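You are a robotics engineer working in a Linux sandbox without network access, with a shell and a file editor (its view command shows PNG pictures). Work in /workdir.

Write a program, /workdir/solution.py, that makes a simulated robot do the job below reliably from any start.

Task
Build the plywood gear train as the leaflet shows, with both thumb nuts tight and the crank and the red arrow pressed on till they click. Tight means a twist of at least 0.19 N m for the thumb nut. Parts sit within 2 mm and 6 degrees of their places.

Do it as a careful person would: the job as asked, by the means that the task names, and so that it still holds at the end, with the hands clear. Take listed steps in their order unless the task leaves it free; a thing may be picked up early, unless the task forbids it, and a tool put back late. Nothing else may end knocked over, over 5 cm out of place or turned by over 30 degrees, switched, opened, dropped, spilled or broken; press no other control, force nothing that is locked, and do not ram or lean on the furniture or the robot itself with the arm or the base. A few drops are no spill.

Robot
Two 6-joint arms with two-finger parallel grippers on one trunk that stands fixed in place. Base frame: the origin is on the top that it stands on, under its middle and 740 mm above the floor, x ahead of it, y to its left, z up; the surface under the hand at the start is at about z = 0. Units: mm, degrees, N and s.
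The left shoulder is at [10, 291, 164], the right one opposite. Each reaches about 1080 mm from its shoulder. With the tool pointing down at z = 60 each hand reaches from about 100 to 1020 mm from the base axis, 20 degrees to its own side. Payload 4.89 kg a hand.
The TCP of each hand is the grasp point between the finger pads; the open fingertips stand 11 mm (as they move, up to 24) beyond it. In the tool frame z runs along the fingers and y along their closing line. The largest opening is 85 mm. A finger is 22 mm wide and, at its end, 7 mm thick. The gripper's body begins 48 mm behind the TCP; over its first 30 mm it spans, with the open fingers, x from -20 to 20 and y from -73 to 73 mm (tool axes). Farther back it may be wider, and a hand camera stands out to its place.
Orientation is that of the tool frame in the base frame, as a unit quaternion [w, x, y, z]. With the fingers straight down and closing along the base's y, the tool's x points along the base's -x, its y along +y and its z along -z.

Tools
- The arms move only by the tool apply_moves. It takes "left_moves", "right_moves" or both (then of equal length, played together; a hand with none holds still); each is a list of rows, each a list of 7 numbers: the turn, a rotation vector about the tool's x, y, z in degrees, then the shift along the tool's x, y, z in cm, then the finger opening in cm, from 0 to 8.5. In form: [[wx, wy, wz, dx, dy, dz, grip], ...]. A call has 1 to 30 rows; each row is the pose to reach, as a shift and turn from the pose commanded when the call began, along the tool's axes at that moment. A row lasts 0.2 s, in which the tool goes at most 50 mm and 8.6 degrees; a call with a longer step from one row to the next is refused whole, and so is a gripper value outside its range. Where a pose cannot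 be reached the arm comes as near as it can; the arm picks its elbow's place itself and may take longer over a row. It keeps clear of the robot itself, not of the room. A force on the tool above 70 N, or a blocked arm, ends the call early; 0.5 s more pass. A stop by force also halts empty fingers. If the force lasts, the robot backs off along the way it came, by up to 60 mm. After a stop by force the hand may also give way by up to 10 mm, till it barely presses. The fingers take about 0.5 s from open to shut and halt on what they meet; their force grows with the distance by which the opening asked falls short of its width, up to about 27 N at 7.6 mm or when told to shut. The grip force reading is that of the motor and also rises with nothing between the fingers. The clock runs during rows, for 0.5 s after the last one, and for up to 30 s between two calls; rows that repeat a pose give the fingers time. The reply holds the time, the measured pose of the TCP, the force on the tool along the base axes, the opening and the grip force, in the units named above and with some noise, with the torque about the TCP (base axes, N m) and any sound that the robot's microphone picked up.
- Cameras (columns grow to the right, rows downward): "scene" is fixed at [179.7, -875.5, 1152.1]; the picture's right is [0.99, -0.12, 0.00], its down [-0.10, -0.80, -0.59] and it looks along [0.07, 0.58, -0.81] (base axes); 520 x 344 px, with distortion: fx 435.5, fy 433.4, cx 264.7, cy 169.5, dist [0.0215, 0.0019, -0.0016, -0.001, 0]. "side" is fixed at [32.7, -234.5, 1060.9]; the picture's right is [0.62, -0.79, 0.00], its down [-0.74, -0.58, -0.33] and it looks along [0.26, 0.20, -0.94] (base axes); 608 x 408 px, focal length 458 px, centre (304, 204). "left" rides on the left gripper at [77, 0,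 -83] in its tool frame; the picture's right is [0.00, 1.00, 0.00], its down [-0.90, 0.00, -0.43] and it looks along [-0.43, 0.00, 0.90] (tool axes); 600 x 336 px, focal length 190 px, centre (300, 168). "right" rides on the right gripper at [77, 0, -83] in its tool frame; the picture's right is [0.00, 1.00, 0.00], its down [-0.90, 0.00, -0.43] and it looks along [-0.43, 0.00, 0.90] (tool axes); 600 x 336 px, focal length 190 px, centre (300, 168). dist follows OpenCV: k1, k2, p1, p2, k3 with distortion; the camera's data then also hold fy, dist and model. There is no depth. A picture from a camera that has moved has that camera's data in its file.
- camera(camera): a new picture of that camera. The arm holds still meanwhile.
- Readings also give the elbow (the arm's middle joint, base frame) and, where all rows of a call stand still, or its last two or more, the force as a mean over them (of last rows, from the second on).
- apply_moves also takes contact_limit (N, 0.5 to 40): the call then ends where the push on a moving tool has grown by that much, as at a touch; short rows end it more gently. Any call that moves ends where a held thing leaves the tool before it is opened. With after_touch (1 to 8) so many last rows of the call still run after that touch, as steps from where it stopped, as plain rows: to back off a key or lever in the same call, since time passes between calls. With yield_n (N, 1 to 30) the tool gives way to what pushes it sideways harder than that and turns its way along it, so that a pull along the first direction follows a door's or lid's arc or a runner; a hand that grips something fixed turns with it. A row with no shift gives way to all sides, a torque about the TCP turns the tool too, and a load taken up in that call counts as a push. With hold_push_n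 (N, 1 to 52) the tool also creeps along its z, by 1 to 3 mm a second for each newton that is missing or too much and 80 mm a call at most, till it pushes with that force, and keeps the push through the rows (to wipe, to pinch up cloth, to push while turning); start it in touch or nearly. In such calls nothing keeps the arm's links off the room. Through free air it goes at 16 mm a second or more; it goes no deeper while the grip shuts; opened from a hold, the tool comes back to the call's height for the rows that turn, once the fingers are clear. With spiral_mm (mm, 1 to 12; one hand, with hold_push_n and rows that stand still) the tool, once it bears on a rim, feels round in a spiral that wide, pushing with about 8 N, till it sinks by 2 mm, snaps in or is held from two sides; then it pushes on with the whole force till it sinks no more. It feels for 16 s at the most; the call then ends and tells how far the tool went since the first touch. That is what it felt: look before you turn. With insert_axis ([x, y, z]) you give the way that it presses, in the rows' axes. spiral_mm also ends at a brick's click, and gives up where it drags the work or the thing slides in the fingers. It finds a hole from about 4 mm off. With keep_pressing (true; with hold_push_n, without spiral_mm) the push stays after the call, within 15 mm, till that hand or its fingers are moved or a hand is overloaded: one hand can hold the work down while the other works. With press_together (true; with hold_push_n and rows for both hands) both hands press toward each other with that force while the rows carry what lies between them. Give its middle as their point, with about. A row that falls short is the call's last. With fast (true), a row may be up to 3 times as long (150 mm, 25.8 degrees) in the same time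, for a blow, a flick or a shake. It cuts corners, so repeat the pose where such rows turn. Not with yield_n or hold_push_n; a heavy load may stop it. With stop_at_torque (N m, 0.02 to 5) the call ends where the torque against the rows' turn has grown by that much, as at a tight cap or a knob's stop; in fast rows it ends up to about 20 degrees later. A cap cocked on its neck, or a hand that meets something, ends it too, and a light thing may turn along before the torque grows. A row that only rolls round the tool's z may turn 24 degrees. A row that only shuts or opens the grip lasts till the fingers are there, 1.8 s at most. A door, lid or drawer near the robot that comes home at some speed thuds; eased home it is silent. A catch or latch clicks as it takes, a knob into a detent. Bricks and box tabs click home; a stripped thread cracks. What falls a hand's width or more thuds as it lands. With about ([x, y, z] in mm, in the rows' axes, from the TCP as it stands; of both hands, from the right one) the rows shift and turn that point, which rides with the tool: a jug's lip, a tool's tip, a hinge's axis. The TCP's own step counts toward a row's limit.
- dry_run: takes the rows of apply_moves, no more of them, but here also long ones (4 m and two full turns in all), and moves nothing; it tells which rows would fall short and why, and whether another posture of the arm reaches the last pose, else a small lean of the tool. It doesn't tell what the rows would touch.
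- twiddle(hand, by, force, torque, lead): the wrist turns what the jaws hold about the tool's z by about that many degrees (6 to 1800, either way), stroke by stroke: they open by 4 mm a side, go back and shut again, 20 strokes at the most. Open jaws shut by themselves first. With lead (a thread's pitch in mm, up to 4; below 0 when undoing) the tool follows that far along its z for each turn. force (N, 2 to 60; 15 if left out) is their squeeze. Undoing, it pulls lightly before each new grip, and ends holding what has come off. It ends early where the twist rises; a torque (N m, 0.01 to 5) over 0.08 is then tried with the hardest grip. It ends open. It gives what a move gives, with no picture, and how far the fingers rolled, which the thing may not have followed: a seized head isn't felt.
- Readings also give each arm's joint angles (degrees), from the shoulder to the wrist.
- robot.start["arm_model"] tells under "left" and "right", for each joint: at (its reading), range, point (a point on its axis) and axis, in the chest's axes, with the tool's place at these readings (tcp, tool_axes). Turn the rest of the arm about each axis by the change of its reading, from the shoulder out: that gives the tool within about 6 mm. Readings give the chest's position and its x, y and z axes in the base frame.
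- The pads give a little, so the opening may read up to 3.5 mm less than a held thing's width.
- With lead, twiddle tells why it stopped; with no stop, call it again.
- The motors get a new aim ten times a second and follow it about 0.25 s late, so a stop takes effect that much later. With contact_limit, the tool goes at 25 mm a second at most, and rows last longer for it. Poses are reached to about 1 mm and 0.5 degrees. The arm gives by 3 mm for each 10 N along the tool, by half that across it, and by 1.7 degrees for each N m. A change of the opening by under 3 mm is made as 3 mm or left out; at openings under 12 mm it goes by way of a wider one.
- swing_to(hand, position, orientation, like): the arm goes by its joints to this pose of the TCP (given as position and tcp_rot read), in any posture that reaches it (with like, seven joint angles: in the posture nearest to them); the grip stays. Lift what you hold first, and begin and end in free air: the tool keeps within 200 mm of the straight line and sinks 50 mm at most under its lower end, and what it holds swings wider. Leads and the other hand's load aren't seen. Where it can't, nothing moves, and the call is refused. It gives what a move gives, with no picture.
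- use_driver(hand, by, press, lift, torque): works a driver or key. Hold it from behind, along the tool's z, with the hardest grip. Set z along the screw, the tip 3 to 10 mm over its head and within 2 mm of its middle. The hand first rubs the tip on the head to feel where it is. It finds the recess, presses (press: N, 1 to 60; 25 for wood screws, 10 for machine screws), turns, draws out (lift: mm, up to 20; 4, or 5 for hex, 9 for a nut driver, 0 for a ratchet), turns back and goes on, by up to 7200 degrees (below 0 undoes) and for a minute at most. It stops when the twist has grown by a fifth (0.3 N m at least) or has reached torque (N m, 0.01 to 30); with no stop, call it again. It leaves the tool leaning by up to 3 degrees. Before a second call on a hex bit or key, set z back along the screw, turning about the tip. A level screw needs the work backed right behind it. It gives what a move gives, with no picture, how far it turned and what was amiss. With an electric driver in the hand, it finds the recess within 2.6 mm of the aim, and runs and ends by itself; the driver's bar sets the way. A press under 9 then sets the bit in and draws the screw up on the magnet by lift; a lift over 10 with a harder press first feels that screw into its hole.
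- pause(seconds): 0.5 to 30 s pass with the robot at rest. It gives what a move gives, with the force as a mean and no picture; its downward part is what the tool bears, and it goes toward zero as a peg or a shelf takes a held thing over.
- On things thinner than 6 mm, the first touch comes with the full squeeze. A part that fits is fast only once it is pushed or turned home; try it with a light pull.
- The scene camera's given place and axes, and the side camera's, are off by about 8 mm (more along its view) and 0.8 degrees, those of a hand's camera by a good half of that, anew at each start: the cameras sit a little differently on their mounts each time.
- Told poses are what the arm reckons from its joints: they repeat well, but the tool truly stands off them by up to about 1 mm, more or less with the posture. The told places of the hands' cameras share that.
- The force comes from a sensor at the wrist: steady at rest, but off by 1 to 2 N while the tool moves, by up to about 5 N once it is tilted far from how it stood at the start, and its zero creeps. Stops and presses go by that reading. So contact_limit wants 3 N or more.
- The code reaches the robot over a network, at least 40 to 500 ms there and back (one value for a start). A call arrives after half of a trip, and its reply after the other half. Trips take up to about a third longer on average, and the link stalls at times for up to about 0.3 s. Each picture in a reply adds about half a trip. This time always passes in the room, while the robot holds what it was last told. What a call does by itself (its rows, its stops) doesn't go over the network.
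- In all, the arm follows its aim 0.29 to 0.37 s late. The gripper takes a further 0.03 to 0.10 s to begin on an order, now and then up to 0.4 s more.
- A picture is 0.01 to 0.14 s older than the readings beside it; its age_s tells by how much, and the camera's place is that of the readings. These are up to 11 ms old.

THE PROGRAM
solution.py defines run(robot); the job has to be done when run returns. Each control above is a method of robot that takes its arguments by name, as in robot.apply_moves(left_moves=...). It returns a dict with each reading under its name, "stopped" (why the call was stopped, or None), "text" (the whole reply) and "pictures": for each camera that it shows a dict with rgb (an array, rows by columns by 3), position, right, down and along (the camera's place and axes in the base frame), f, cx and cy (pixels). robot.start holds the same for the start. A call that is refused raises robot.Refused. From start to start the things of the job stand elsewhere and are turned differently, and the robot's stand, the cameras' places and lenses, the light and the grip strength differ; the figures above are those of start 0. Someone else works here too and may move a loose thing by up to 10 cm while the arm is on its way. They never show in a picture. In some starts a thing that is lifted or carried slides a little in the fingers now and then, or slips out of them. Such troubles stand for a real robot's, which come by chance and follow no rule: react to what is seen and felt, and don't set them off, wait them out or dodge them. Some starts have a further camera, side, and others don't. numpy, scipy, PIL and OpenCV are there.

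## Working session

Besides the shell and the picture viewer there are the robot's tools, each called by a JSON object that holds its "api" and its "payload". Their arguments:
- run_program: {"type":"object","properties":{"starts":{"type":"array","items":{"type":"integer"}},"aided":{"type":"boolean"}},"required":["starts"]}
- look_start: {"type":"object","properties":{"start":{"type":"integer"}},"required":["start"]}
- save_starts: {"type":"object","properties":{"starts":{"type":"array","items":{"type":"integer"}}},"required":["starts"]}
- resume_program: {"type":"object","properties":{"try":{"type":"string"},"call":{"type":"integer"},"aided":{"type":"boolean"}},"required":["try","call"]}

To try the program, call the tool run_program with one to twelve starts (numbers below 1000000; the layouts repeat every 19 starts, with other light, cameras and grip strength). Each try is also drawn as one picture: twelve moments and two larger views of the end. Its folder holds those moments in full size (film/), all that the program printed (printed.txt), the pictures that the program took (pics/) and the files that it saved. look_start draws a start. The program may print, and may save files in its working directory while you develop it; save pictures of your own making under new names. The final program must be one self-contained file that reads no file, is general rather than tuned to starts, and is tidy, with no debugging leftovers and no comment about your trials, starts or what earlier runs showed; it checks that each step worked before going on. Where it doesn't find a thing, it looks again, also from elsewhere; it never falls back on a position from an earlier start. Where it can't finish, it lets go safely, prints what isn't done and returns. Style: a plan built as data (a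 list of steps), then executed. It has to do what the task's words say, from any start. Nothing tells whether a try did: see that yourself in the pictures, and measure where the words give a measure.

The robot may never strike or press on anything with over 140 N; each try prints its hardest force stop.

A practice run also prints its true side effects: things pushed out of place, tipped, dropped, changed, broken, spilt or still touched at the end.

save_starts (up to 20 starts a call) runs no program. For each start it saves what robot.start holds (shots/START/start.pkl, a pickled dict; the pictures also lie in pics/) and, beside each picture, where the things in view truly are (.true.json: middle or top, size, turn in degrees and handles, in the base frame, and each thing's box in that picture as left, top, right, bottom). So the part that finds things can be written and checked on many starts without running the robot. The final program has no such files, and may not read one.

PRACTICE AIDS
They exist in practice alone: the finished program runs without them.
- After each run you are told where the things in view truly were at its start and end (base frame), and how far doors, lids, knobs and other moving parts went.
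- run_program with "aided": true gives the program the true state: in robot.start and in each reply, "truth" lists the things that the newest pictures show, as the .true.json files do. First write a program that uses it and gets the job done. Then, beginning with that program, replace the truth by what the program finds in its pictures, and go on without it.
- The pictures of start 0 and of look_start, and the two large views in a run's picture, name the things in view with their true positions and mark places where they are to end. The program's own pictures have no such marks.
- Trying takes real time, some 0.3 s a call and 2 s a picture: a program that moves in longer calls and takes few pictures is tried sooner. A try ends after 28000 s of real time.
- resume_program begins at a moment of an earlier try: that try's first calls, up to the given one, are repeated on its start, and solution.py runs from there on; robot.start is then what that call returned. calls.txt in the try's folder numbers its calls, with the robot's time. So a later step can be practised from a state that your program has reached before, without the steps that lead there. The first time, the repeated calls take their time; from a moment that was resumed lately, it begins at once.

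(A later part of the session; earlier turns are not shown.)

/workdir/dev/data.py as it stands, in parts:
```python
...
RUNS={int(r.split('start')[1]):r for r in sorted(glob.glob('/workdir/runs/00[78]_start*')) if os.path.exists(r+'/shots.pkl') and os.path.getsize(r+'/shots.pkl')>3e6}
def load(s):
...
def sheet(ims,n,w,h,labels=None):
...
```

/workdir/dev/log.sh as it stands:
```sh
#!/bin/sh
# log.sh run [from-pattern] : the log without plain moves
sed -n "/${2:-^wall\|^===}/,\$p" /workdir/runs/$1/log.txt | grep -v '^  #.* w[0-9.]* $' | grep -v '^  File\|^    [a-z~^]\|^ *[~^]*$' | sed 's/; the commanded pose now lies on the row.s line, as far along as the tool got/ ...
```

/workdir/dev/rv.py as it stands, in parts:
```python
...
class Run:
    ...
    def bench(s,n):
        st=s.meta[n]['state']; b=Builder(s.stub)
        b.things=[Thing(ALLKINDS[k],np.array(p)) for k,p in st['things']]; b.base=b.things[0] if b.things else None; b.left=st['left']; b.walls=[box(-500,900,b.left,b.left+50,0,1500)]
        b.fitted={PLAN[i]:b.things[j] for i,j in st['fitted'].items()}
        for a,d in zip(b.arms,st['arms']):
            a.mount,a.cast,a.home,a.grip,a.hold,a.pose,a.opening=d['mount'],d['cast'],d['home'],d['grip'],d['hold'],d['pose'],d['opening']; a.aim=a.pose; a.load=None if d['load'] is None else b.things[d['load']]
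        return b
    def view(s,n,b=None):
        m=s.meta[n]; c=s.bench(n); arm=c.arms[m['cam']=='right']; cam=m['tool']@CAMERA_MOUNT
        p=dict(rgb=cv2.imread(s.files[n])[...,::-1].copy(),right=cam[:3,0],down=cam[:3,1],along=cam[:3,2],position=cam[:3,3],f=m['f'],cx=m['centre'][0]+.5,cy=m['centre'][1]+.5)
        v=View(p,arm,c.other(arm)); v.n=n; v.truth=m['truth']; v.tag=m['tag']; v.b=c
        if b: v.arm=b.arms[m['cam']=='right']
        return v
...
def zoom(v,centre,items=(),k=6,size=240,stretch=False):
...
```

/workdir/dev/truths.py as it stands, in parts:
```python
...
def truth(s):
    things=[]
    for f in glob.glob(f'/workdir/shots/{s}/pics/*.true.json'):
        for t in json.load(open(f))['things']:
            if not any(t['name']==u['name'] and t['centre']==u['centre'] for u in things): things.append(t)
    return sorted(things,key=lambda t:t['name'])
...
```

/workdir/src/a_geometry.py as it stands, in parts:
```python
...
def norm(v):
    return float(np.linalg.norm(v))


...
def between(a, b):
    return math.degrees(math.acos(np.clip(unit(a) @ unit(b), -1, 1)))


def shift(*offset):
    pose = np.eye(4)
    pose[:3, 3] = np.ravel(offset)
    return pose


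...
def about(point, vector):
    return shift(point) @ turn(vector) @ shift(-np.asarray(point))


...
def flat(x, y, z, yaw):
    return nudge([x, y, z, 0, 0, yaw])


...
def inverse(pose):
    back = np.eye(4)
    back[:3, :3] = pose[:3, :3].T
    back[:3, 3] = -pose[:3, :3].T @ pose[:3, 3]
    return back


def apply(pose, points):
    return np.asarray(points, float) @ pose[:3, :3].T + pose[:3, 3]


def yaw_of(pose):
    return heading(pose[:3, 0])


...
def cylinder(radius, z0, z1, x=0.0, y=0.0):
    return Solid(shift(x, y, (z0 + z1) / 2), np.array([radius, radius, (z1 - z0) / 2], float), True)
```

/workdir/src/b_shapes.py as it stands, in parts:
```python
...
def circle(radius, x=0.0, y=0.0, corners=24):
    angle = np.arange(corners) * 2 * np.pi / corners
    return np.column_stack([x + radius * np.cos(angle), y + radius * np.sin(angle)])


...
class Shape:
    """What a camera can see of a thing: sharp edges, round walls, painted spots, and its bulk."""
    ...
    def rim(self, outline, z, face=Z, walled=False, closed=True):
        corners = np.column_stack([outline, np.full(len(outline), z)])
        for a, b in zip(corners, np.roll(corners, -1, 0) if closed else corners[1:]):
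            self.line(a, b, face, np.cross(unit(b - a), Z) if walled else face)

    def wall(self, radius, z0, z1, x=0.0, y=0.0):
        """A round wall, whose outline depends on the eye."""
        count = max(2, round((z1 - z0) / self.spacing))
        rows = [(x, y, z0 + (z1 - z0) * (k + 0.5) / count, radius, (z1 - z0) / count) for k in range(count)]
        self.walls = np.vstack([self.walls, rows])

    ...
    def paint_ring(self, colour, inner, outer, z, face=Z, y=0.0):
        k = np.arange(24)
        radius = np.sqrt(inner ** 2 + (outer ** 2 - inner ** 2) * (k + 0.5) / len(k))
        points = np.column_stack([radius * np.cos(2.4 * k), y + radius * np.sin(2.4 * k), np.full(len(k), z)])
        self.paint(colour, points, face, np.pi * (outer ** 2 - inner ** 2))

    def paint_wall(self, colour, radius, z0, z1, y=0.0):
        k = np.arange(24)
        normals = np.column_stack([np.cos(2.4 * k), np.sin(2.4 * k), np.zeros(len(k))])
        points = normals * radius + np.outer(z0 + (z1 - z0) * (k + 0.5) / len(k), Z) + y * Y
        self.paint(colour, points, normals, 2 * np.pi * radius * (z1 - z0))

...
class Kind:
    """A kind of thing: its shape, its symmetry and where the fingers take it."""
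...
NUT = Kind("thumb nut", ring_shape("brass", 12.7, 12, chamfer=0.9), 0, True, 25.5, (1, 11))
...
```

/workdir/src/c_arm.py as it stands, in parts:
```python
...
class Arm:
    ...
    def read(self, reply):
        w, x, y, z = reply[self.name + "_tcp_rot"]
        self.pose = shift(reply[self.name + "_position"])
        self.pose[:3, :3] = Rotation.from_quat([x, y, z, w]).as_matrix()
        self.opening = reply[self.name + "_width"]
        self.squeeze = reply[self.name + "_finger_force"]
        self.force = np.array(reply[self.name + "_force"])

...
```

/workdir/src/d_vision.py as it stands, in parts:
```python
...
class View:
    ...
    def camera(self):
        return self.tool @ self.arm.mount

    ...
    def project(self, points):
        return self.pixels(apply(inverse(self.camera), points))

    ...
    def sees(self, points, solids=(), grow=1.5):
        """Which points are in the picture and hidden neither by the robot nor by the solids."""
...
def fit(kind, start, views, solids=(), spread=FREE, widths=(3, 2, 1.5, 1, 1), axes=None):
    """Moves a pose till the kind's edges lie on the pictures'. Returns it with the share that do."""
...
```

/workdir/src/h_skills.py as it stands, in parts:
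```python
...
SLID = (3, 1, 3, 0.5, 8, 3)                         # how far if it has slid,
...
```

View /workdir/v/q1.png

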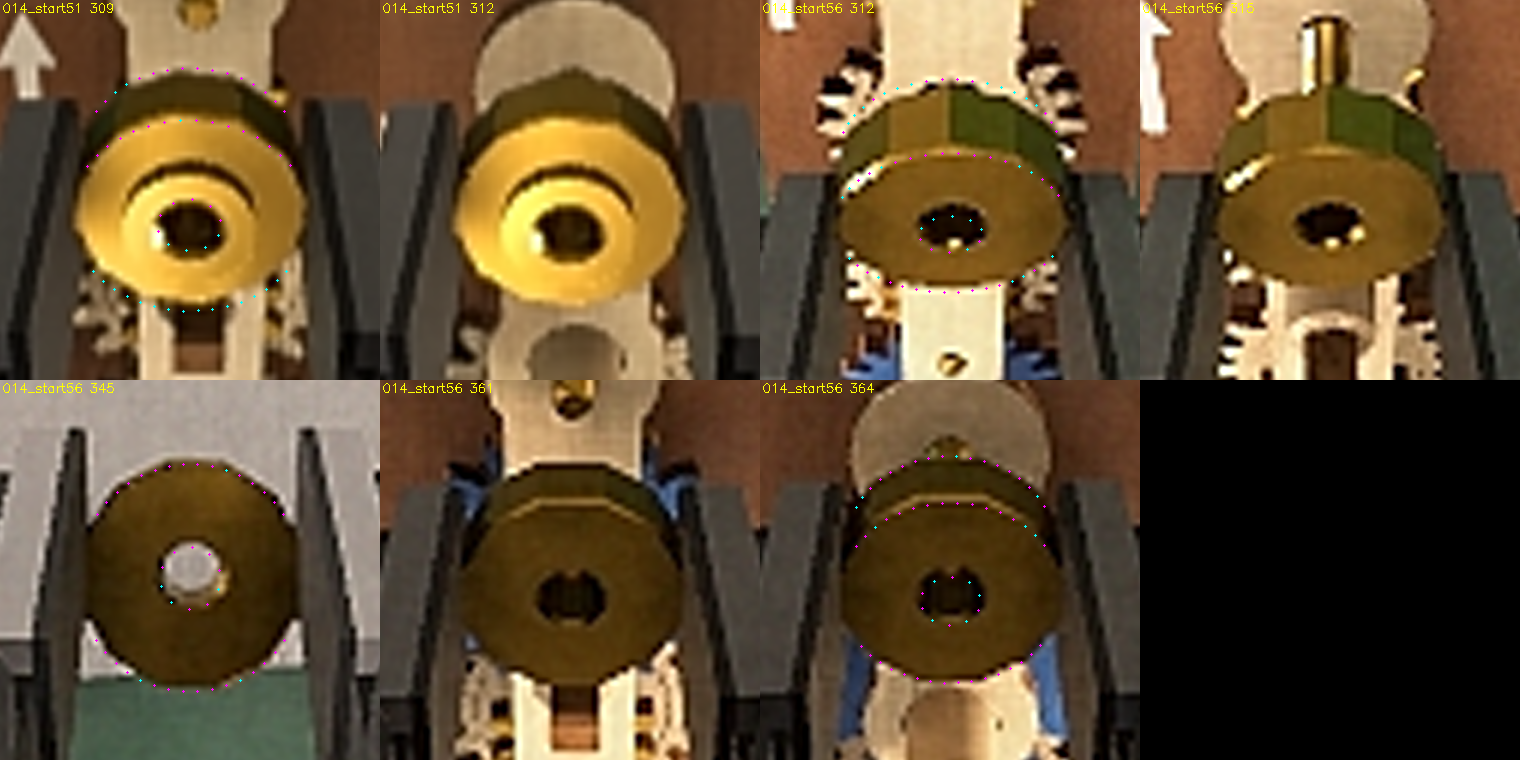

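```bash
cd /workdir && export OMP_NUM_THREADS=1 OPENBLAS_NUM_THREADS=1 && cat > dev/q7.py <<'E'
exec(open('/workdir/dev/rv.py').read())
for n in range(19):
    T=load([s for s in RUNS if s%19==n][0])[2] if n in{s%19 for s in RUNS} else truth(n)
    print(n,[(t['name'][:9],t['tilt'],t['size']) if n==0 else (t['name'][:9],t['tilt']) for t in T if t['tilt'] or (n==0)],len(T))
E
python dev/q7.py; cat > dev/q8.py <<'E'
exec(open('/workdir/dev/rv.py').read())
ims=[];lab=[]
for name in('014_start51','014_start56'):
    r=Run(name)
    for n,m in r.meta.items():
        if n>295 and ('take' in m['tag'] or 'study' in m['tag'] or 'screw_down' in m['tag'] or 'slide_on' in m['tag']) and n<375:
            v=r.view(n)
            for t in v.truth:
                if t['name']=='thumb nut' and norm(v.camera[:3,3]-t['centre'])<230 and v.sees(np.array([t['centre']],float))[0]:
                    ims.append(zoom(v,t['centre'],[],k=norm(v.camera[:3,3]-t['centre'])/20,size=300)); lab.append('%s %d t%d'%(name[-2:],n,t['tilt']))
print(len(ims)); cv2.imwrite('v/q1.png',sheet(ims[:18],6,300,300,lab))
E
python dev/q8.py
```

```text
0 [('arrow', 180, [22.0, 44.0, 12.0]), ('bridge pa', 0, [270.0, 180.0, 25.0]), ('bridge pl', 0, [252.0, 28.0, 6.0]), ('crank', 0, [22.0, 46.0, 22.0]), ('double ge', 0, [59.0, 59.0, 15.0]), ('double ge', 0, [59.0, 59.0, 15.0]), ('drive pin', 0, [35.0, 34.0, 69.0]), ('gear trai', 0, [266.0, 90.0, 74.0]), ('gear trai', 0, [420.0, 193.0, 265.0]), ('output ge', 0, [59.0, 59.0, 51.0]), ('pillar sl', 0, [18.0, 18.0, 36.0]), ('pillar sl', 0, [18.0, 18.0, 36.0]), ('short spa', 0, [20.0, 20.0, 9.0]), ('tall spac', 0, [20.0, 20.0, 18.0]), ('thumb nut', 0, [26.0, 26.0, 12.0]), ('thumb nut', 180, [26.0, 26.0, 12.0]), ('gear part', 0, [250.0, 180.0, 16.0])] 17
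1 [('double ge', 20), ('output ge', 22)] 17
2 [] 16
3 [('output ge', 29)] 17
4 [] 17
5 [('drive pin', 101)] 17
6 [('drive pin', 101), ('output ge', 21)] 17
7 [('output ge', 24)] 17
8 [] 16
9 [('output ge', 17), ('thumb nut', 180)] 17
10 [] 16
11 [('double ge', 19), ('output ge', 19)] 17
12 [('double ge', 19), ('thumb nut', 62)] 17
13 [('thumb nut', 180)] 16
14 [('thumb nut', 180)] 16
15 [('drive pin', 101), ('thumb nut', 45)] 17
16 [] 16
17 [('double ge', 16), ('thumb nut', 180)] 16
18 [] 16
13
```

View /workdir/v/q1.png

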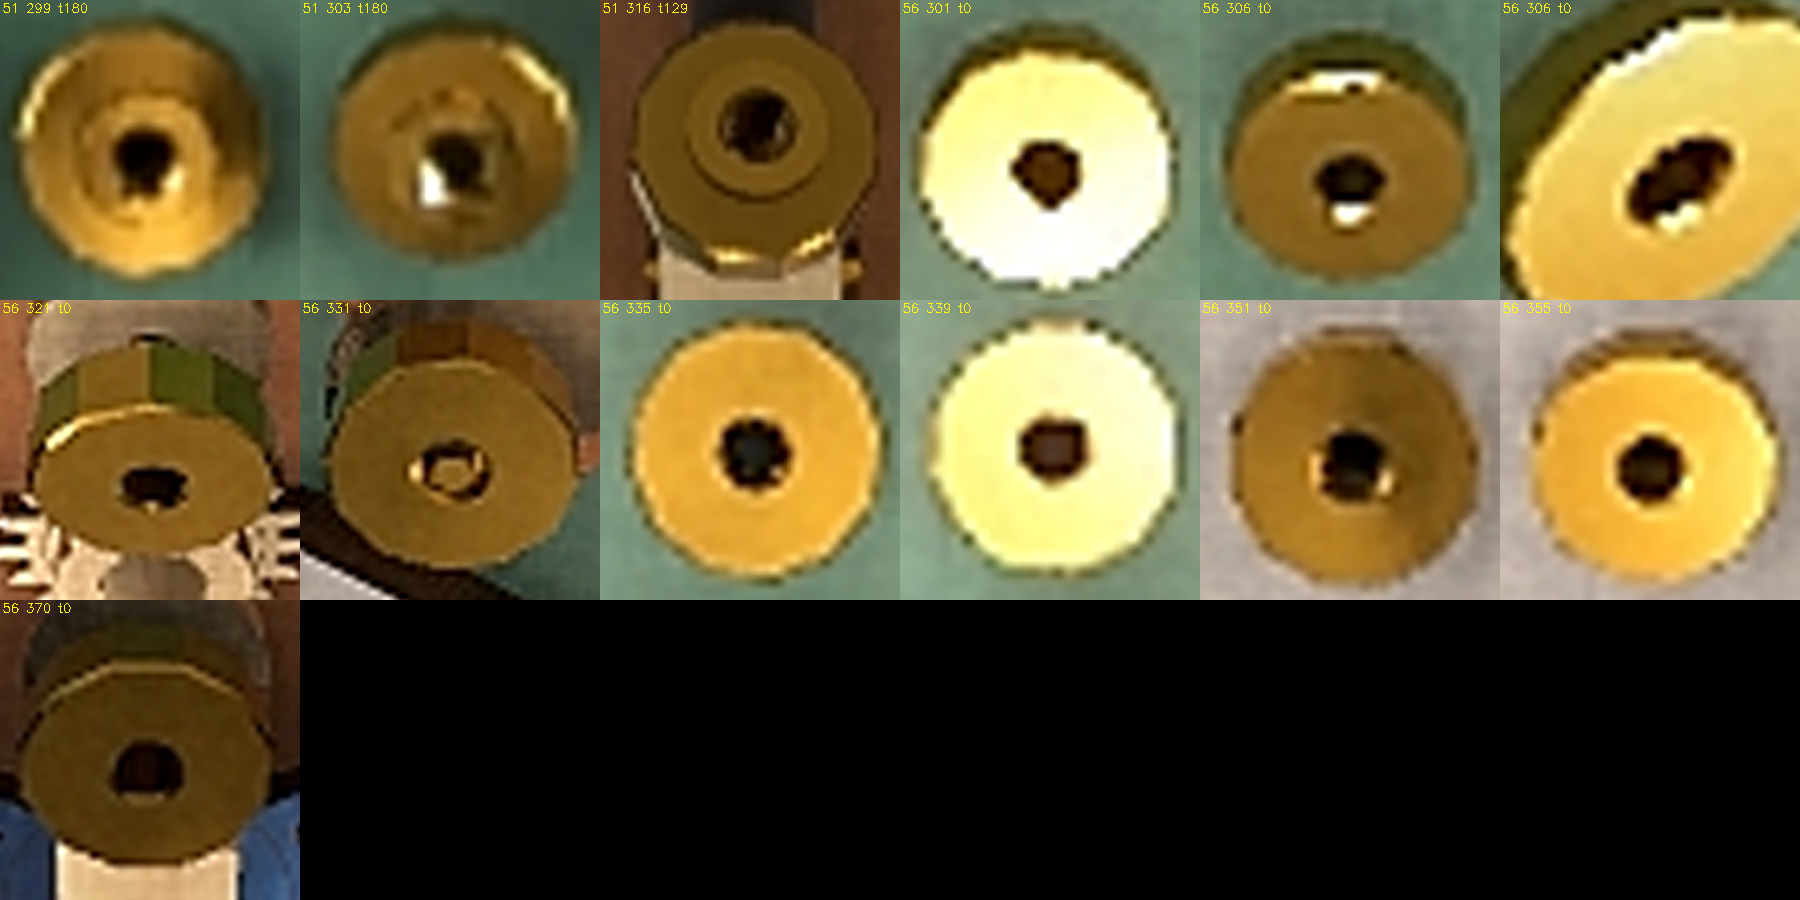

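```bash
cd /workdir && export OMP_NUM_THREADS=1 OPENBLAS_NUM_THREADS=1 && cat > dev/q9.py <<'E'
exec(open('/workdir/dev/rv.py').read())
np.set_printoptions(precision=2,suppress=True,linewidth=200)
def nut(R=12.6,rc=7.3,hc=3,ch=0.7,rh=3.5):
    s=Shape(1.5)
    s.wall(R,hc+ch,12-ch); s.wall(rc,0,hc); s.paint_wall("brass",R,hc,12)
    s.solids+=[cylinder(R,hc,12),cylinder(rc,0,hc)]
    s.rim(circle(R),12-ch,Z,walled=True); s.rim(circle(R),hc+ch,-Z,walled=True)
    s.rim(circle(rh,corners=10),12); s.rim(circle(rh,corners=10),0,-Z)
    s.rim(circle(rc,corners=16),0,-Z,walled=True); s.rim(circle(rc,corners=16),hc,-Z)
    s.paint_ring("brass",rh,R,12); s.paint_ring("brass",rh,R,0,-Z)
    return Kind('n',s,0,False,25,(hc,12))
D=[]
for name,ns in(('014_start51',(299,303,309,312)),('014_start56',(301,306,312,315,335,339,345,351,355,361,364))):
    r=Run(name); hold=None
    for n in ns:
        v=r.view(n); a=v.arm
        t=min((t for t in v.truth if t['name']=='thumb nut'),key=lambda t:norm(t['centre']-v.tool[:3,3]))
        if a.load:
            if n not in(312 if '51' in name else 0,315,364): hold=a.hold
            p=v.tool@hold; ax=v.tool@shift(apply(hold,NUT.middle)); sp=(3,1,.01,.01,.3,.01)
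        else: p=flat(*t['centre'][:2],t['foot_top_z'][0],0); ax=None; sp=(3,3,.01,.01,.01,.01)
        if (p[2,2]<0)!=(t['tilt']>90): p=p@about(6*Z,180*X)
        D.append((v,p,ax,sp,t['tilt']>90))
def score(**k):
    K=nut(**k); out=[]
    for v,p,ax,sp,up in D:
        q,s=fit(K,p,[v],(),sp,(2,1.5,1,.7),ax); out.append(s)
    return np.array(out)
P=dict(R=12.6,rc=7.3,hc=3,ch=0.7,rh=3.5)
for it in range(2):
  for key,vals in dict(R=(12.3,12.45,12.6,12.75,12.9),hc=(1.5,2,2.5,3,3.5,4),rc=(6.5,6.75,7,7.25,7.5),ch=(0.1,.4,.7,1.0),rh=(3,3.25,3.5,3.75,4)).items():
    S=[score(**{**P,key:x}) for x in vals]; m=[s.mean()+s[:4].mean()*(key in('rc','hc')) for s in S]; P[key]=vals[int(np.argmax(m))]
    if it: print(key,vals,np.array(m).round(3).tolist())
print(P,score(**P))
K=nut(**P)
for v,p,ax,sp,up in D:
    q,s=fit(K,p,[v],(),sp,axes=ax); q2,s2=fit(K,p@about(6*Z,180*X),[v],(),sp,axes=ax)
    w=''
    if ax is not None:
        q3,s3=fit(K,q,[v],(),SLID,axes=ax); w='wide %.2f %s'%(s3,(inverse(v.tool)@q3@shift(6*Z)-inverse(v.tool)@q@shift(6*Z))[:3,3])
    print(v.n,up,'right %.2f wrong %.2f'%(s,s2),'angle %.0f dist %.0f'%(between(v.camera[:3,3]-p[:3,3],Z),norm(v.camera[:3,3]-p[:3,3])),w)
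E
python dev/q9.py
cat > dev/q10.py <<'E'
exec(open('/workdir/dev/rv.py').read())
ims=[]
for name in('014_start39','014_start54','014_start56'):
    r=Run(name); ns=[n for n,m in r.meta.items() if 'survey' in m['tag']]; b=r.bench([n for n in r.meta if n>ns[-1]][0]); L=b.things[1].pose
    for n in ns[:2]:
        v=r.view(n,b); im=v.rgb[...,::-1].copy()
        for d,z,c in((200,0,(0,0,255)),(250,0,(0,255,255)),(300,0,(255,0,0))):
            for u in v.project(np.array([(L[0,3]+d,y,z) for y in range(-700,700,25)],float)): cv2.circle(im,tuple(u.round().astype(int).tolist()),1,c,-1)
        ims.append(im)
    print(name,L[:2,3],yaw_of(L),b.left)
cv2.imwrite('v/q1.png',sheet(ims,2,900,504))
E
python dev/q10.py
```

```text
R (12.3, 12.45, 12.6, 12.75, 12.9) [0.426, 0.451, 0.459, 0.444, 0.41]
hc (1.5, 2, 2.5, 3, 3.5, 4) [0.742, 0.809, 0.841, 0.823, 0.767, 0.704]
rc (6.5, 6.75, 7, 7.25, 7.5) [0.756, 0.796, 0.834, 0.841, 0.818]
ch (0.1, 0.4, 0.7, 1.0) [0.431, 0.45, 0.459, 0.447]
rh (3, 3.25, 3.5, 3.75, 4) [0.424, 0.436, 0.453, 0.459, 0.449]
{'R': 12.6, 'rc': 7.25, 'hc': 2.5, 'ch': 0.7, 'rh': 3.75} [0.33 0.33 0.43 0.44 0.58 0.47 0.45 0.36 0.52 0.66 0.49 0.45 0.54 0.39 0.45]
299 True right 0.40 wrong 0.42 angle 15 dist 192 
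303 True right 0.38 wrong 0.46 angle 22 dist 201 
309 True right 0.49 wrong 0.38 angle 39 dist 124 wide 0.49 [ 0.05  0.01 -0.07]
312 True right 0.50 wrong 0.38 angle 36 dist 124 wide 0.50 [ 0.04  0.   -0.04]
301 False right 0.64 wrong 0.35 angle 23 dist 203 
306 False right 0.54 wrong 0.28 angle 34 dist 208 
312 False right 0.53 wrong 0.25 angle 50 dist 132 wide 0.59 [-0.36  0.02  0.4 ]
315 False right 0.43 wrong 0.22 angle 51 dist 132 wide 0.48 [-0.63 -0.02  0.81]
335 False right 0.61 wrong 0.37 angle 4 dist 202 
339 False right 0.71 wrong 0.40 angle 1 dist 228 
345 False right 0.57 wrong 0.24 angle 8 dist 143 wide 0.57 [ 0.34  0.   -0.38]
351 False right 0.52 wrong 0.26 angle 14 dist 203 
355 False right 0.60 wrong 0.32 angle 20 dist 217 
361 False right 0.45 wrong 0.21 angle 34 dist 137 wide 0.46 [ 0.24  0.01 -0.25]
364 False right 0.52 wrong 0.24 angle 34 dist 137 wide 0.55 [-0.55 -0.01  0.65]
014_start39 [511.23936903  46.18976304] -91.62293666545185 702.0
014_start54 [508.21096537  97.21331196] -89.58904091179471 698.0
014_start56 [515.26297804 -32.01096604] -89.57902232710788 598.0
```

View /workdir/v/q1.png

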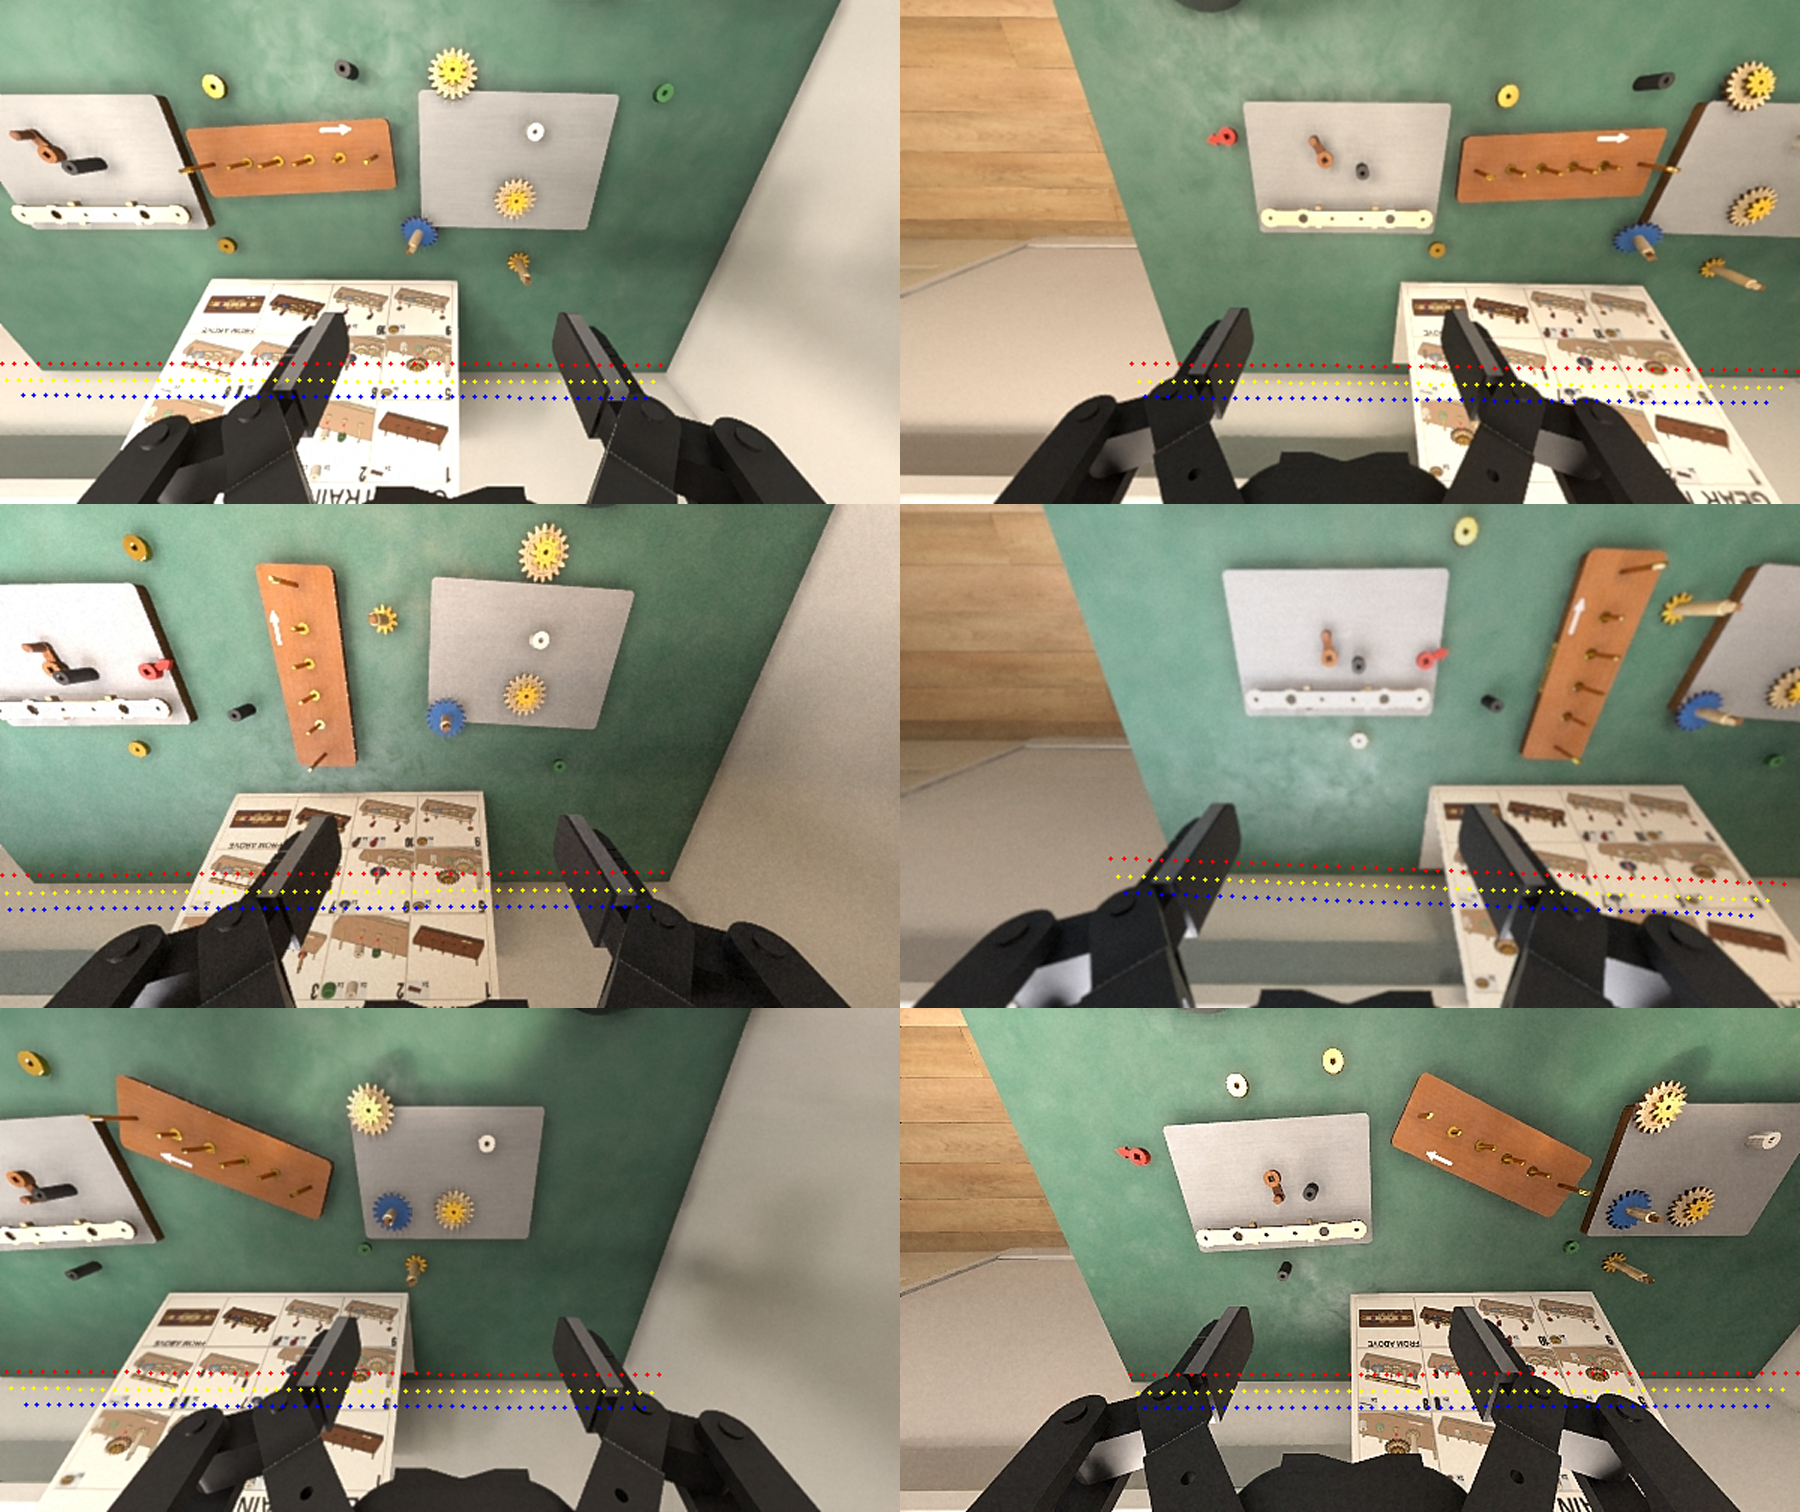

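```bash
cd /workdir && dev/log.sh 014_start56 "=== step 0" 250 | grep -av "^ spot\|^ base\|^ round" | sed 's/ ~err/ e/; s/ yaw [-0-9.]* tilt [0-9.]* e/ e/' | cut -c1-230 | head -150
```

```text
=== step 0 the short spacer on the third axle call 74 clock 109.7
 move left direct lean 0/0 worth 1.71 open 36 goal [294.74 -36.66  21.31] tilt 0
   felt False miss [ 0.2 -0.3  0.1] 
 load 88 sup 0.66 d [ 0.2 -0.4  0. ] [ 0.  -0.1  0. ] short spacer c[294.33 -36.69 111.78] e[-0.7  1.3 -0.2] yaw 21 tilt 0
   felt False miss [-0.1  0.1  0.2] h 69.0
 load 91 sup 0.64 d [-0.  0. -0.] [ 0.  -0.1  0. ] short spacer c[294.92 -36.83  73.58] e[-0.1  1.2 -0.4] yaw 21 tilt 0
  #92 150s  l16 contact=8.0 p[295.6 -36.5  47.5] F[ 0.3 -0.2  0.4] T[ 0.07  0.07 -0.01] w19.9 stopped in row 16 (left hand): TOUCH
   felt True miss [0.2 0.2 2.1] h 21.9
 onpin 95 -0.7 short spacer c[295.14 -36.62  25.62] e[-0.9  0.4 -1.4] yaw 21 tilt 0
 done None local [ 0.02 -0.13 -0.26] spin 0.1 short spacer c[295.14 -36.62  25.62] e[-0.9  0.4 -1.4] yaw 21 tilt 0
=== step 1 the tall spacer on the fourth axle call 96 clock 154.2
 move left direct lean 0/0 worth 1.99 open 36 goal [311.6    2.66  39.35] tilt 180
   felt False miss [0.6 0.2 0.7] 
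 load 109 sup 0.54 d [ 0.1 -0.4 -0. ] [ 0.  0. -0.] tall spacer c[311.65   1.86 115.89] e[-0.4 -0.1 -0.1] yaw -171 tilt 0
   felt False miss [-0.1  0.3 -0.7] h 64.7
 load 112 sup 0.47 d [ 0. -0.  0.] [ 0.  0. -0.] tall spacer c[312.17   2.7   73.88] e[ 0.2 -0.3 -0.1] yaw -171 tilt 0
  #113 188s  l15 contact=8.0 p[312.    2.5  74.5] F[ 0.1 -0.8 -0.1] T[ 0.02  0.06 -0.01] w18.7 stopped in row 9 (left hand): TOUCH
   felt True miss [-0.  -0.9 26.9] h 46.7
  #114 193s  l3 hold_pu=8 spiral_=4 insert_=[0. 0. 1.] p[311.7   2.6  49.4] F[ 0.2 -0.3  0.6] T[0.07 0.04 0.  ] w18.7 the left tool went since the first touch: [-0.1, -0.1, -22.9] | stopped in row 3 (left hand): it sank and bears 
   felt False miss [ 0.  -0.2  1.8] h 21.6
 onpin 118 -0.4 tall spacer c[312.16   2.54  30.38] e[ 0.2  0.5 -0.6] yaw -179 tilt 0
 done None local [ 0.01 -0.06 -0.1 ] spin 0.2 tall spacer c[312.16   2.54  30.38] e[ 0.2  0.5 -0.6] yaw -179 tilt 0
=== step 2 the drive pinion on the first axle call 119 clock 199.7
 move left direct lean 0/0 worth 2.33 open 30 goal [ 262.36 -115.17   21.51] tilt 0
   felt False miss [-0.2 -0.2 -0.6] 
 load 143 sup 0.53 d [-0.2 -0.1 -0. ] [ 0.1  0.  -0.4] drive pinion c[ 262.4  -114.48  142.59] e[ 0.4  0.5 -1.4] yaw 67 tilt 1
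   felt False miss [ 0.  -0.1  0.6] h 53.5
 load 146 sup 0.6 d [-0.  0. -0.] [0.1 0.  0.2] drive pinion c[ 262.5  -114.77   88.  ] e[ 0.5  0.2 -1. ] yaw 66 tilt 1
   felt False miss [-0.2  0.1  1.8] h 21.6
 onpin 150 -0.2 drive pinion c[ 262.74 -115.25   55.88] e[ 0.7 -0.2 -0.1] yaw 66 tilt 0
 done None local [-0.08 -0.32 -0.01] spin -0.8 drive pinion c[ 262.74 -115.25   55.88] e[ 0.7 -0.2 -0.1] yaw 66 tilt 0
=== step 3 the double gear on the second axle call 151 clock 265.0
 move left direct lean 0/0 worth 2.24 open 50 goal [279.05 -75.79  21.65] tilt 0
   felt False miss [-0.1  0.1 -0. ] 
 load 164 sup 0.67 d [ 0.4 -0.4 -0. ] [-0.  -0.2  0.2] double gear c[279.98 -76.38 114.87] e[-0.  -0.4 -0.1] yaw 68 tilt 0
   felt False miss [-0.2 -0.1  0.4] h 69.2
 load 167 sup 0.65 d [ 0. -0. -0.] [-0.  -0.1  0. ] double gear c[278.91 -75.97  76.68] e[-0.1  0.  -0.3] yaw 68 tilt 0
   felt False miss [ 0.2 -0.3  2.3] h 22.1
   felt False miss [ 0.1 -0.2  1.1] h 22.1
 onpin 172 -0.2 double gear c[279.46 -76.14  29.09] e[ 0.5 -0.1 -0.9] yaw 68 tilt 0
 done None local [-0.16 -0.05  0.13] spin 0.4 double gear c[279.46 -76.14  29.09] e[ 0.5 -0.1 -0.9] yaw 68 tilt 0
=== step 4 the double gear on the third axle call 173 clock 303.5
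 move left direct lean 0/0 worth 2.24 open 50 goal [296.05 -36.73  30.49] tilt 0
   felt False miss [-0.   0.2 -0.3] 
 load 186 sup 0.7 d [ 0.6 -0.4  0. ] [-0.  -0.2  0.1] double gear c[296.82 -36.9  115.59] e[-0.2 -0.9 -0.4] yaw 67 tilt 0
   felt False miss [0.9 0.2 0. ] h 68.9
 load 189 sup 0.71 d [ 0. -0.  0.] [-0. -0.  0.] double gear c[296.44 -36.48  76.59] e[ 0.4 -0.5 -0.4] yaw 67 tilt 0
  #190 339s  l13 contact=8.0 p[295.9 -36.4  91.8] F[ 0.  -0.6 -0.2] T[ 0.06  0.04 -0.01] w34.1 stopped in row 5 (left hand): TOUCH
   felt True miss [ 0.4 -0.5 32.8] h 61.6
  #191 349s  l3 hold_pu=8 spiral_=4 insert_=[-0.01 -0.    1.  ] p[295.2 -36.7  60. ] F[0.4 0.5 1.3] T[ 0.03  0.07 -0.02] w34.1 the left tool went since the first touch: [-0.4, -0.4, -0.9] | stopped in row 3 (left hand): it sank an
   felt False miss [ 0.1 -0.   0.9] h 29.7
   felt False miss [0.1 0.  0.2] h 29.7
 onpin 196 -0.4 double gear c[295.55 -36.65  37.94] e[ 0.6  0.3 -1.1] yaw 67 tilt 0
 done None local [-0.28 -0.   -0.06] spin 0.2 double gear c[295.55 -36.65  37.94] e[ 0.6  0.3 -1.1] yaw 67 tilt 0
=== step 5 the output gear on the fourth axle call 197 clock 356.7
 move left direct lean 0/0 worth 2.31 open 30 goal [312.23   2.85  39.52] tilt 0
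   felt False miss [ 0.5 -0.3 -0. ] 
 load 220 sup 0.56 d [ 0.2 -0.4  0. ] [-0.1 -0.2  0.4] output gear c[312.05   2.92 133.08] e[ 0.   0.9 -0.9] yaw -113 tilt 0
   felt False miss [0.3 0.3 0.7] h 66.1
 load 223 sup 0.56 d [-0.1 -0.   0. ] [-0.1 -0.  -0. ] output gear c[312.06   3.1   91.34] e[ 0.1  1.1 -0.7] yaw -113 tilt 0
   felt False miss [-0.  -0.1  1.7] h 39.5
   felt False miss [-0.  -0.1  0.7] h 39.5
 onpin 228 0.1 output gear c[311.88   3.22  65.19] e[-0.1  1.2  0.2] yaw -113 tilt 0
 done None local [-0.25 -0.2   0.33] spin 0.1 output gear c[311.88   3.22  65.19] e[-0.1  1.2  0.2] yaw -113 tilt 0
=== step 6 the pillar sleeve on the first post call 229 clock 417.6
 move right direct lean 0/0 worth 2.31 open 34 goal [ 243.92 -158.64   55.9 ] tilt 180
   felt False miss [ 0.4 -0.1  0.2] 
 load 243 sup 0.41 d [0.1 0.  0. ] [-0.  -0.2 -0. ] pillar sleeve c[ 244.64 -159.    125.79] e[-0.4 -0.  -0.2] yaw -45 tilt 0
   felt False miss [1.1 0.3 0.1] h 81.0
 load 246 sup 0.46 d [-0.1  0.1 -0. ] [-0.  -0.1 -0. ] pillar sleeve c[ 243.7  -158.96   99.2 ] e[-0.3  0.   0.2] yaw -45 tilt 0
  #247 453s  r20 contact=8.0 p[ 243.4 -159.6  109.4] F[-0.2  0.2 -0.3] T[-0.03  0.    0.01] w16.3 stopped in row 5 (right hand): TOUCH
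   felt True miss [ 0.4 -0.4 54.1] h 72.1
  #248 462s  r3 hold_pu=8 spiral_=4 insert_=[-0.01 -0.    1.  ] p[ 243.3 -160.3   57. ] F[-0.1  1.  -0.3] T[-0.12 -0.03  0.03] w16.3 the right tool went since the first touch: [0.3, -0.9, -0.1] | stopped in row 3 (right hand): it 
   felt False miss [-0.   0.1  1.7] h 19.7
 onpin 252 -0.3 pillar sleeve c[ 243.01 -160.04   37.71] e[-1.  -0.  -0.3] yaw -45 tilt 0
 done None local [ 0.02  0.03 -0.17] spin -0.3 pillar sleeve c[ 243.01 -160.04   37.71] e[-1.  -0.  -0.3] yaw -45 tilt 0
=== step 7 the pillar sleeve on the second post call 253 clock 468.8
 move right direct lean 0/0 worth 2.29 open 34 goal [329.01  46.56  19.95] tilt 0
   felt False miss [-0.5  0.5 -1. ] 
 load 266 sup 0.42 d [-0.1  0.1  0. ] [ 0.  -0.4 -0. ] pillar sleeve c[329.21  46.66 126.5 ] e[-1.8 -0.3 -0.5] yaw -87 tilt 0
   felt False miss [0.8 0.2 0.4] h 81.2
 load 269 sup 0.41 d [ 0.1 -0.   0. ] [0. 0. 0.] pillar sleeve c[330.15  46.36  99.19] e[-0.8  0.4  0.2] yaw -87 tilt 1
  #270 499s  r20 contact=8.0 p[330.2  46.6  95.1] F[-0.6  0.  -0.4] T[-0.01 -0.08  0.  ] w16.8 stopped in row 9 (right hand): TOUCH
   felt True miss [ 0.4 -0.1 43. ] h 61.0
  #271 508s  r3 hold_pu=8 spiral_=4 insert_=[-0.01 -0.01  1.  ] p[329.3  45.8  53.8] F[0.5 0.8 0.6] T[-0.13  0.08  0.01] w16.8 the right tool went since the first touch: [-0.3, -0.7, -0.1] | stopped in row 3 (right hand): it sank 
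   felt False miss [-0.   0.   1.7] h 19.7
 onpin 275 -0.9 pillar sleeve c[329.23  46.12  37.11] e[-0.8  0.1 -0.9] yaw -88 tilt 0
 done None local [ 0.09  0.13 -0.49] spin 0.0 pillar sleeve c[329.23  46.12  37.11] e[-0.8  0.1 -0.9] yaw -88 tilt 0
=== step 8 the bridge plate on the sleeves call 276 clock 514.1
 move right direct lean 0/0 worth 2.26 open 38 goal [286.12 -57.22  61.66] tilt 180
   felt False miss [-0.3 -0.1  0.4] 
 load 290 sup 0.62 d [0.1 0.1 0. ] [-0.   0.1  0.2] bridge plate c[285.83 -57.06 110.52] e[-0.2  0.9 -0.5] yaw 67 tilt 0
   felt False miss [-0.6  0.  -0.5] h 97.1
 load 293 sup 0.63 d [-0.1 -0.   0. ] [ 0.  -0.1  0. ] bridge plate c[285.6  -57.33 100.21] e[-0.4  0.7 -0.8] yaw 67 tilt 0
   felt False miss [0.4 0.4 1.3] h 55.3
 onpin 297 -0.3 bridge plate c[287.07 -55.83  58.7 ] e[ 0.1  2.2 -0.3] yaw 67 tilt 0
 done None local [-0.25 -0.06 -0.03] spin 0.0 bridge plate c[287.07 -55.83  58.7 ] e[ 0.1  2.2 -0.3] yaw 67 tilt 0
=== step 9 the thumb nut tight on the first post call 298 clock 556.1
 move right direct lean 20/20 worth 1.22 open 42 goal [ 243.9  -158.78   73.8 ] tilt 180
   felt False miss [0.5 0.3 0.4] 
 load 312 sup 0.51 d [-3.   0.3  4.7] [ 0.1  0.5 -0.5] thumb nut c[ 245.2  -154.41  110.92] e[ 1.2  4.6 -3.1] yaw 98 tilt 0
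   felt False miss [-0.2 -0.  -0. ] h 80.9
 load 315 sup 0.35 d [-0.1  0.1  0. ] [ 0.  -0.2 -0.4] thumb nut c[ 242.65 -160.19   86.97] e[ 1.6  4.8 -3. ] yaw 97 tilt 0
  #316 599s  r5 contact=8.0 p[ 242.4 -164.1  103.2] F[1.  0.  0.8] T[0.01 0.07 0.12] w25.9 stopped in row 5 (right hand): TOUCH
   felt True miss [ 0.2 -0.2  5.1] h 70.9
  #317 605s  r3 hold_pu=8 spiral_=4 insert_=[ 0.35 -0.01  0.94] p[ 243.4 -160.5   97.1] F[0.8 0.6 0.6] T[-0.01  0.17  0.13] w25.9 the right tool went since the first touch: [1.1, 3.4, -6.2] | stopped in row 3 (right hand): it sank
   felt False miss [ 0.  0. -1.] h 64.8
 onpin 321 5.4 thumb nut c[ 243.   -161.3    73.44] e[ 0.  -0.3 -0.6] yaw 99 tilt 0
   felt False miss [-0.   0.1 -0.2] 
  #326 683s twiddle r0 hand=right by=1440.0 torque=0.27 lead=1.0 p[ 241.9 -160.7   90. ] F[-0.2 -0.4  0.1] T[ 0.05  0.   -0.01] w38.9 fingers rolled: 1090.0 | strokes: 7
  #327 733s twiddle r0 hand=right by=714.78 torque=0.27 lead=1.0 p[ 241.5 -160.7   87.6] F[-0.2  0.3  0.4] T[-0.06  0.    0.01] w38.4 fingers rolled: 715.0 | strokes: 5
  #328 762s twiddle r0 hand=right by=360.0 torque=0.27 lead=0.05 p[ 241.1 -161.    86.8] F[0.1 0.4 0.2] T[-0.06  0.05  0.  ] w38.4 fingers rolled: 360.0 | strokes: 3
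  #329 787s twiddle r0 hand=right by=360.0 torque=0.27 lead=0.05 p[ 240.3 -160.7   85.8] F[-0.2  0.6  0.2] T[-0.08  0.    0.  ] w38.4 fingers rolled: 152.0 | strokes: 3 | stopped: the twist at the wrist rose to the torque asked fo
 onpin 331 -0.2 thumb nut c[ 239.48 -159.74   67.82] e[-0.5  1.3 -0.2] yaw -60 tilt 0
 done None local [-0.11  0.04 -0.18] spin 0.5 thumb nut c[ 239.48 -159.74   67.82] e[-0.5  1.3 -0.2] yaw -60 tilt 0
=== step 10 the thumb nut tight on the second post call 332 clock 790.6
 move right interim lean 30/30 worth 1.01 open 42 goal [ 320. -255.   16.] tilt 0
   felt False miss [ 0.6 -0.6 -0.6] 
 load 345 sup 0.66 d [ 0.6  0.1 -0. ] [ 0.  -0.   0.3] thumb nut c[ 320.37 -255.65  111.96] e[-0.6  0.3 -0. ] yaw -77 tilt 0
  #346 822s  r30 contact=4 p[ 320.4 -251.4   43.4] F[ 0.3 -0.7 -0.2] T[ 0.02  0.03 -0.11] w25.2 stopped in row 30 (right hand): TOUCH
   felt True miss [ 0.2 -0.3  3. ] h 16.0
 move right direct lean 0/0 worth 1.84 open 42 goal [328.7   45.62  62.  ] tilt 0
   felt False miss [ 0.5  0.3 -0. ] 
 load 361 sup 0.49 d [-3.3  0.1  4. ] [ 0.   0.2 -0.1] thumb nut c[327.51  42.46 110.7 ] e[-2.5 -2.5 -4.3] yaw 81 tilt 0
   felt False miss [ 0.1 -0.2  0.6] h 81.5
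 load 364 sup 0.52 d [0.1 0.1 0. ] [-0.   0.1 -0. ] thumb nut c[329.31  45.15  87.59] e[-1.7 -1.9 -3.4] yaw 81 tilt 0
  #365 857s  r6 contact=8.0 p[330.4  48.  100.5] F[0.7 0.7 1.1] T[-0.06  0.07  0.  ] w25.2 stopped in row 6 (right hand): TOUCH
   felt True miss [ 0.1 -0.3  4. ] h 69.8
  #366 862s  r3 hold_pu=8 spiral_=4 insert_=[0. 0. 1.] p[328.5  45.8  94.2] F[0.4 0.1 0.3] T[-0.05  0.05  0.  ] w25.2 the right tool went since the first touch: [-1.8, -2.1, -6.3] | stopped in row 3 (right hand): it sank and bears
   felt False miss [ 0.3  0.1 -0.3] h 65.5
 onpin 370 5.2 thumb nut c[328.91  45.98  73.19] e[-0.1  1.  -0.8] yaw 81 tilt 0
   felt False miss [ 0.  -0.2  0.2] 
  #376 950s twiddle r0 hand=right by=1440.0 torque=0.27 lead=1.0 p[327.4  45.9  91.6] F[-0.8  0.6 -0.4] T[-0.09 -0.09  0.  ] w37.9 fingers rolled: 1210.0 | strokes: 7
  #377 1012s twiddle r0 hand=right by=1247.52 torque=0.27 lead=1.0 p[327.8  46.7  88.4] F[-0.3  1.   0.1] T[-0.16 -0.01  0.01] w37.9 fingers rolled: 910.0 | strokes: 6
  #378 1036s twiddle r0 hand=right by=360.0 torque=0.27 lead=1.0 p[326.8  46.1  87.8] F[ 0.3  0.4 -0.1] T[-0.08  0.07  0.  ] w38.4 fingers rolled: 103.0 | strokes: 3 | stopped: the twist at the wrist rose to the torque asked for
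 onpin 380 -0.4 thumb nut c[326.81  46.08  67.59] e[-1.2  0.1 -0.4] yaw 4 tilt 0
 done None local [ 0.26  0.01 -0.24] spin -0.0 thumb nut c[326.81  46.08  67.59] e[-1.2  0.1 -0.4] yaw 4 tilt 0
=== step 11 the arrow pressed on the output gear call 381 clock 1039.5
 shaft 392 output gear c[308.87   1.53  65.27] e[-0.1  0.5  0.3] yaw -113 tilt 0
 move right direct lean 0/0 worth 1.46 open 38 goal [308.79   1.84  79.69] tilt 0
   felt False miss [ 0.8 -0.5  0.3] 
 load 407 sup 0.52 d [0.7 0.5 0.1] [0.  0.2 1.1] arrow c[318.72  -3.36 114.18] e[-0.3 -0.4  0.2] yaw 67 tilt 0
   felt False miss [-0.1 -0.4  0.9] h 98.5
 load 410 sup 0.52 d [-0.  -0.   0.1] [0.  0.1 0.1] arrow c[318.8   -2.86 104.53] e[-0.2  0.1 -0.5] yaw 68 tilt 0
   felt False miss [0.3 0.1 1.5] h 80.5
 onpin 414 0.4 arrow c[318.89  -2.39  86.17] e[-1.1  0.6 -0.8] yaw 68 tilt 0
  #418 1115s  r15 contact=6.0 p[308.9   1.8 116.2] F[-0.2  0.9  1.1] T[-0.12  0.    0.02] w0.0 heard: snap | stopped in row 15 (right hand): TOUCH
   felt True miss [0.1 0.2 2.8] 
 done None local [0.33 0.14 0.62] spin 0.7 arrow c[318.89  -2.39  86.17] e[-1.1  0.6 -0.8] yaw 68 tilt 0
=== step 12 the crank pressed on the drive pinion call 419 clock 1117.1
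```

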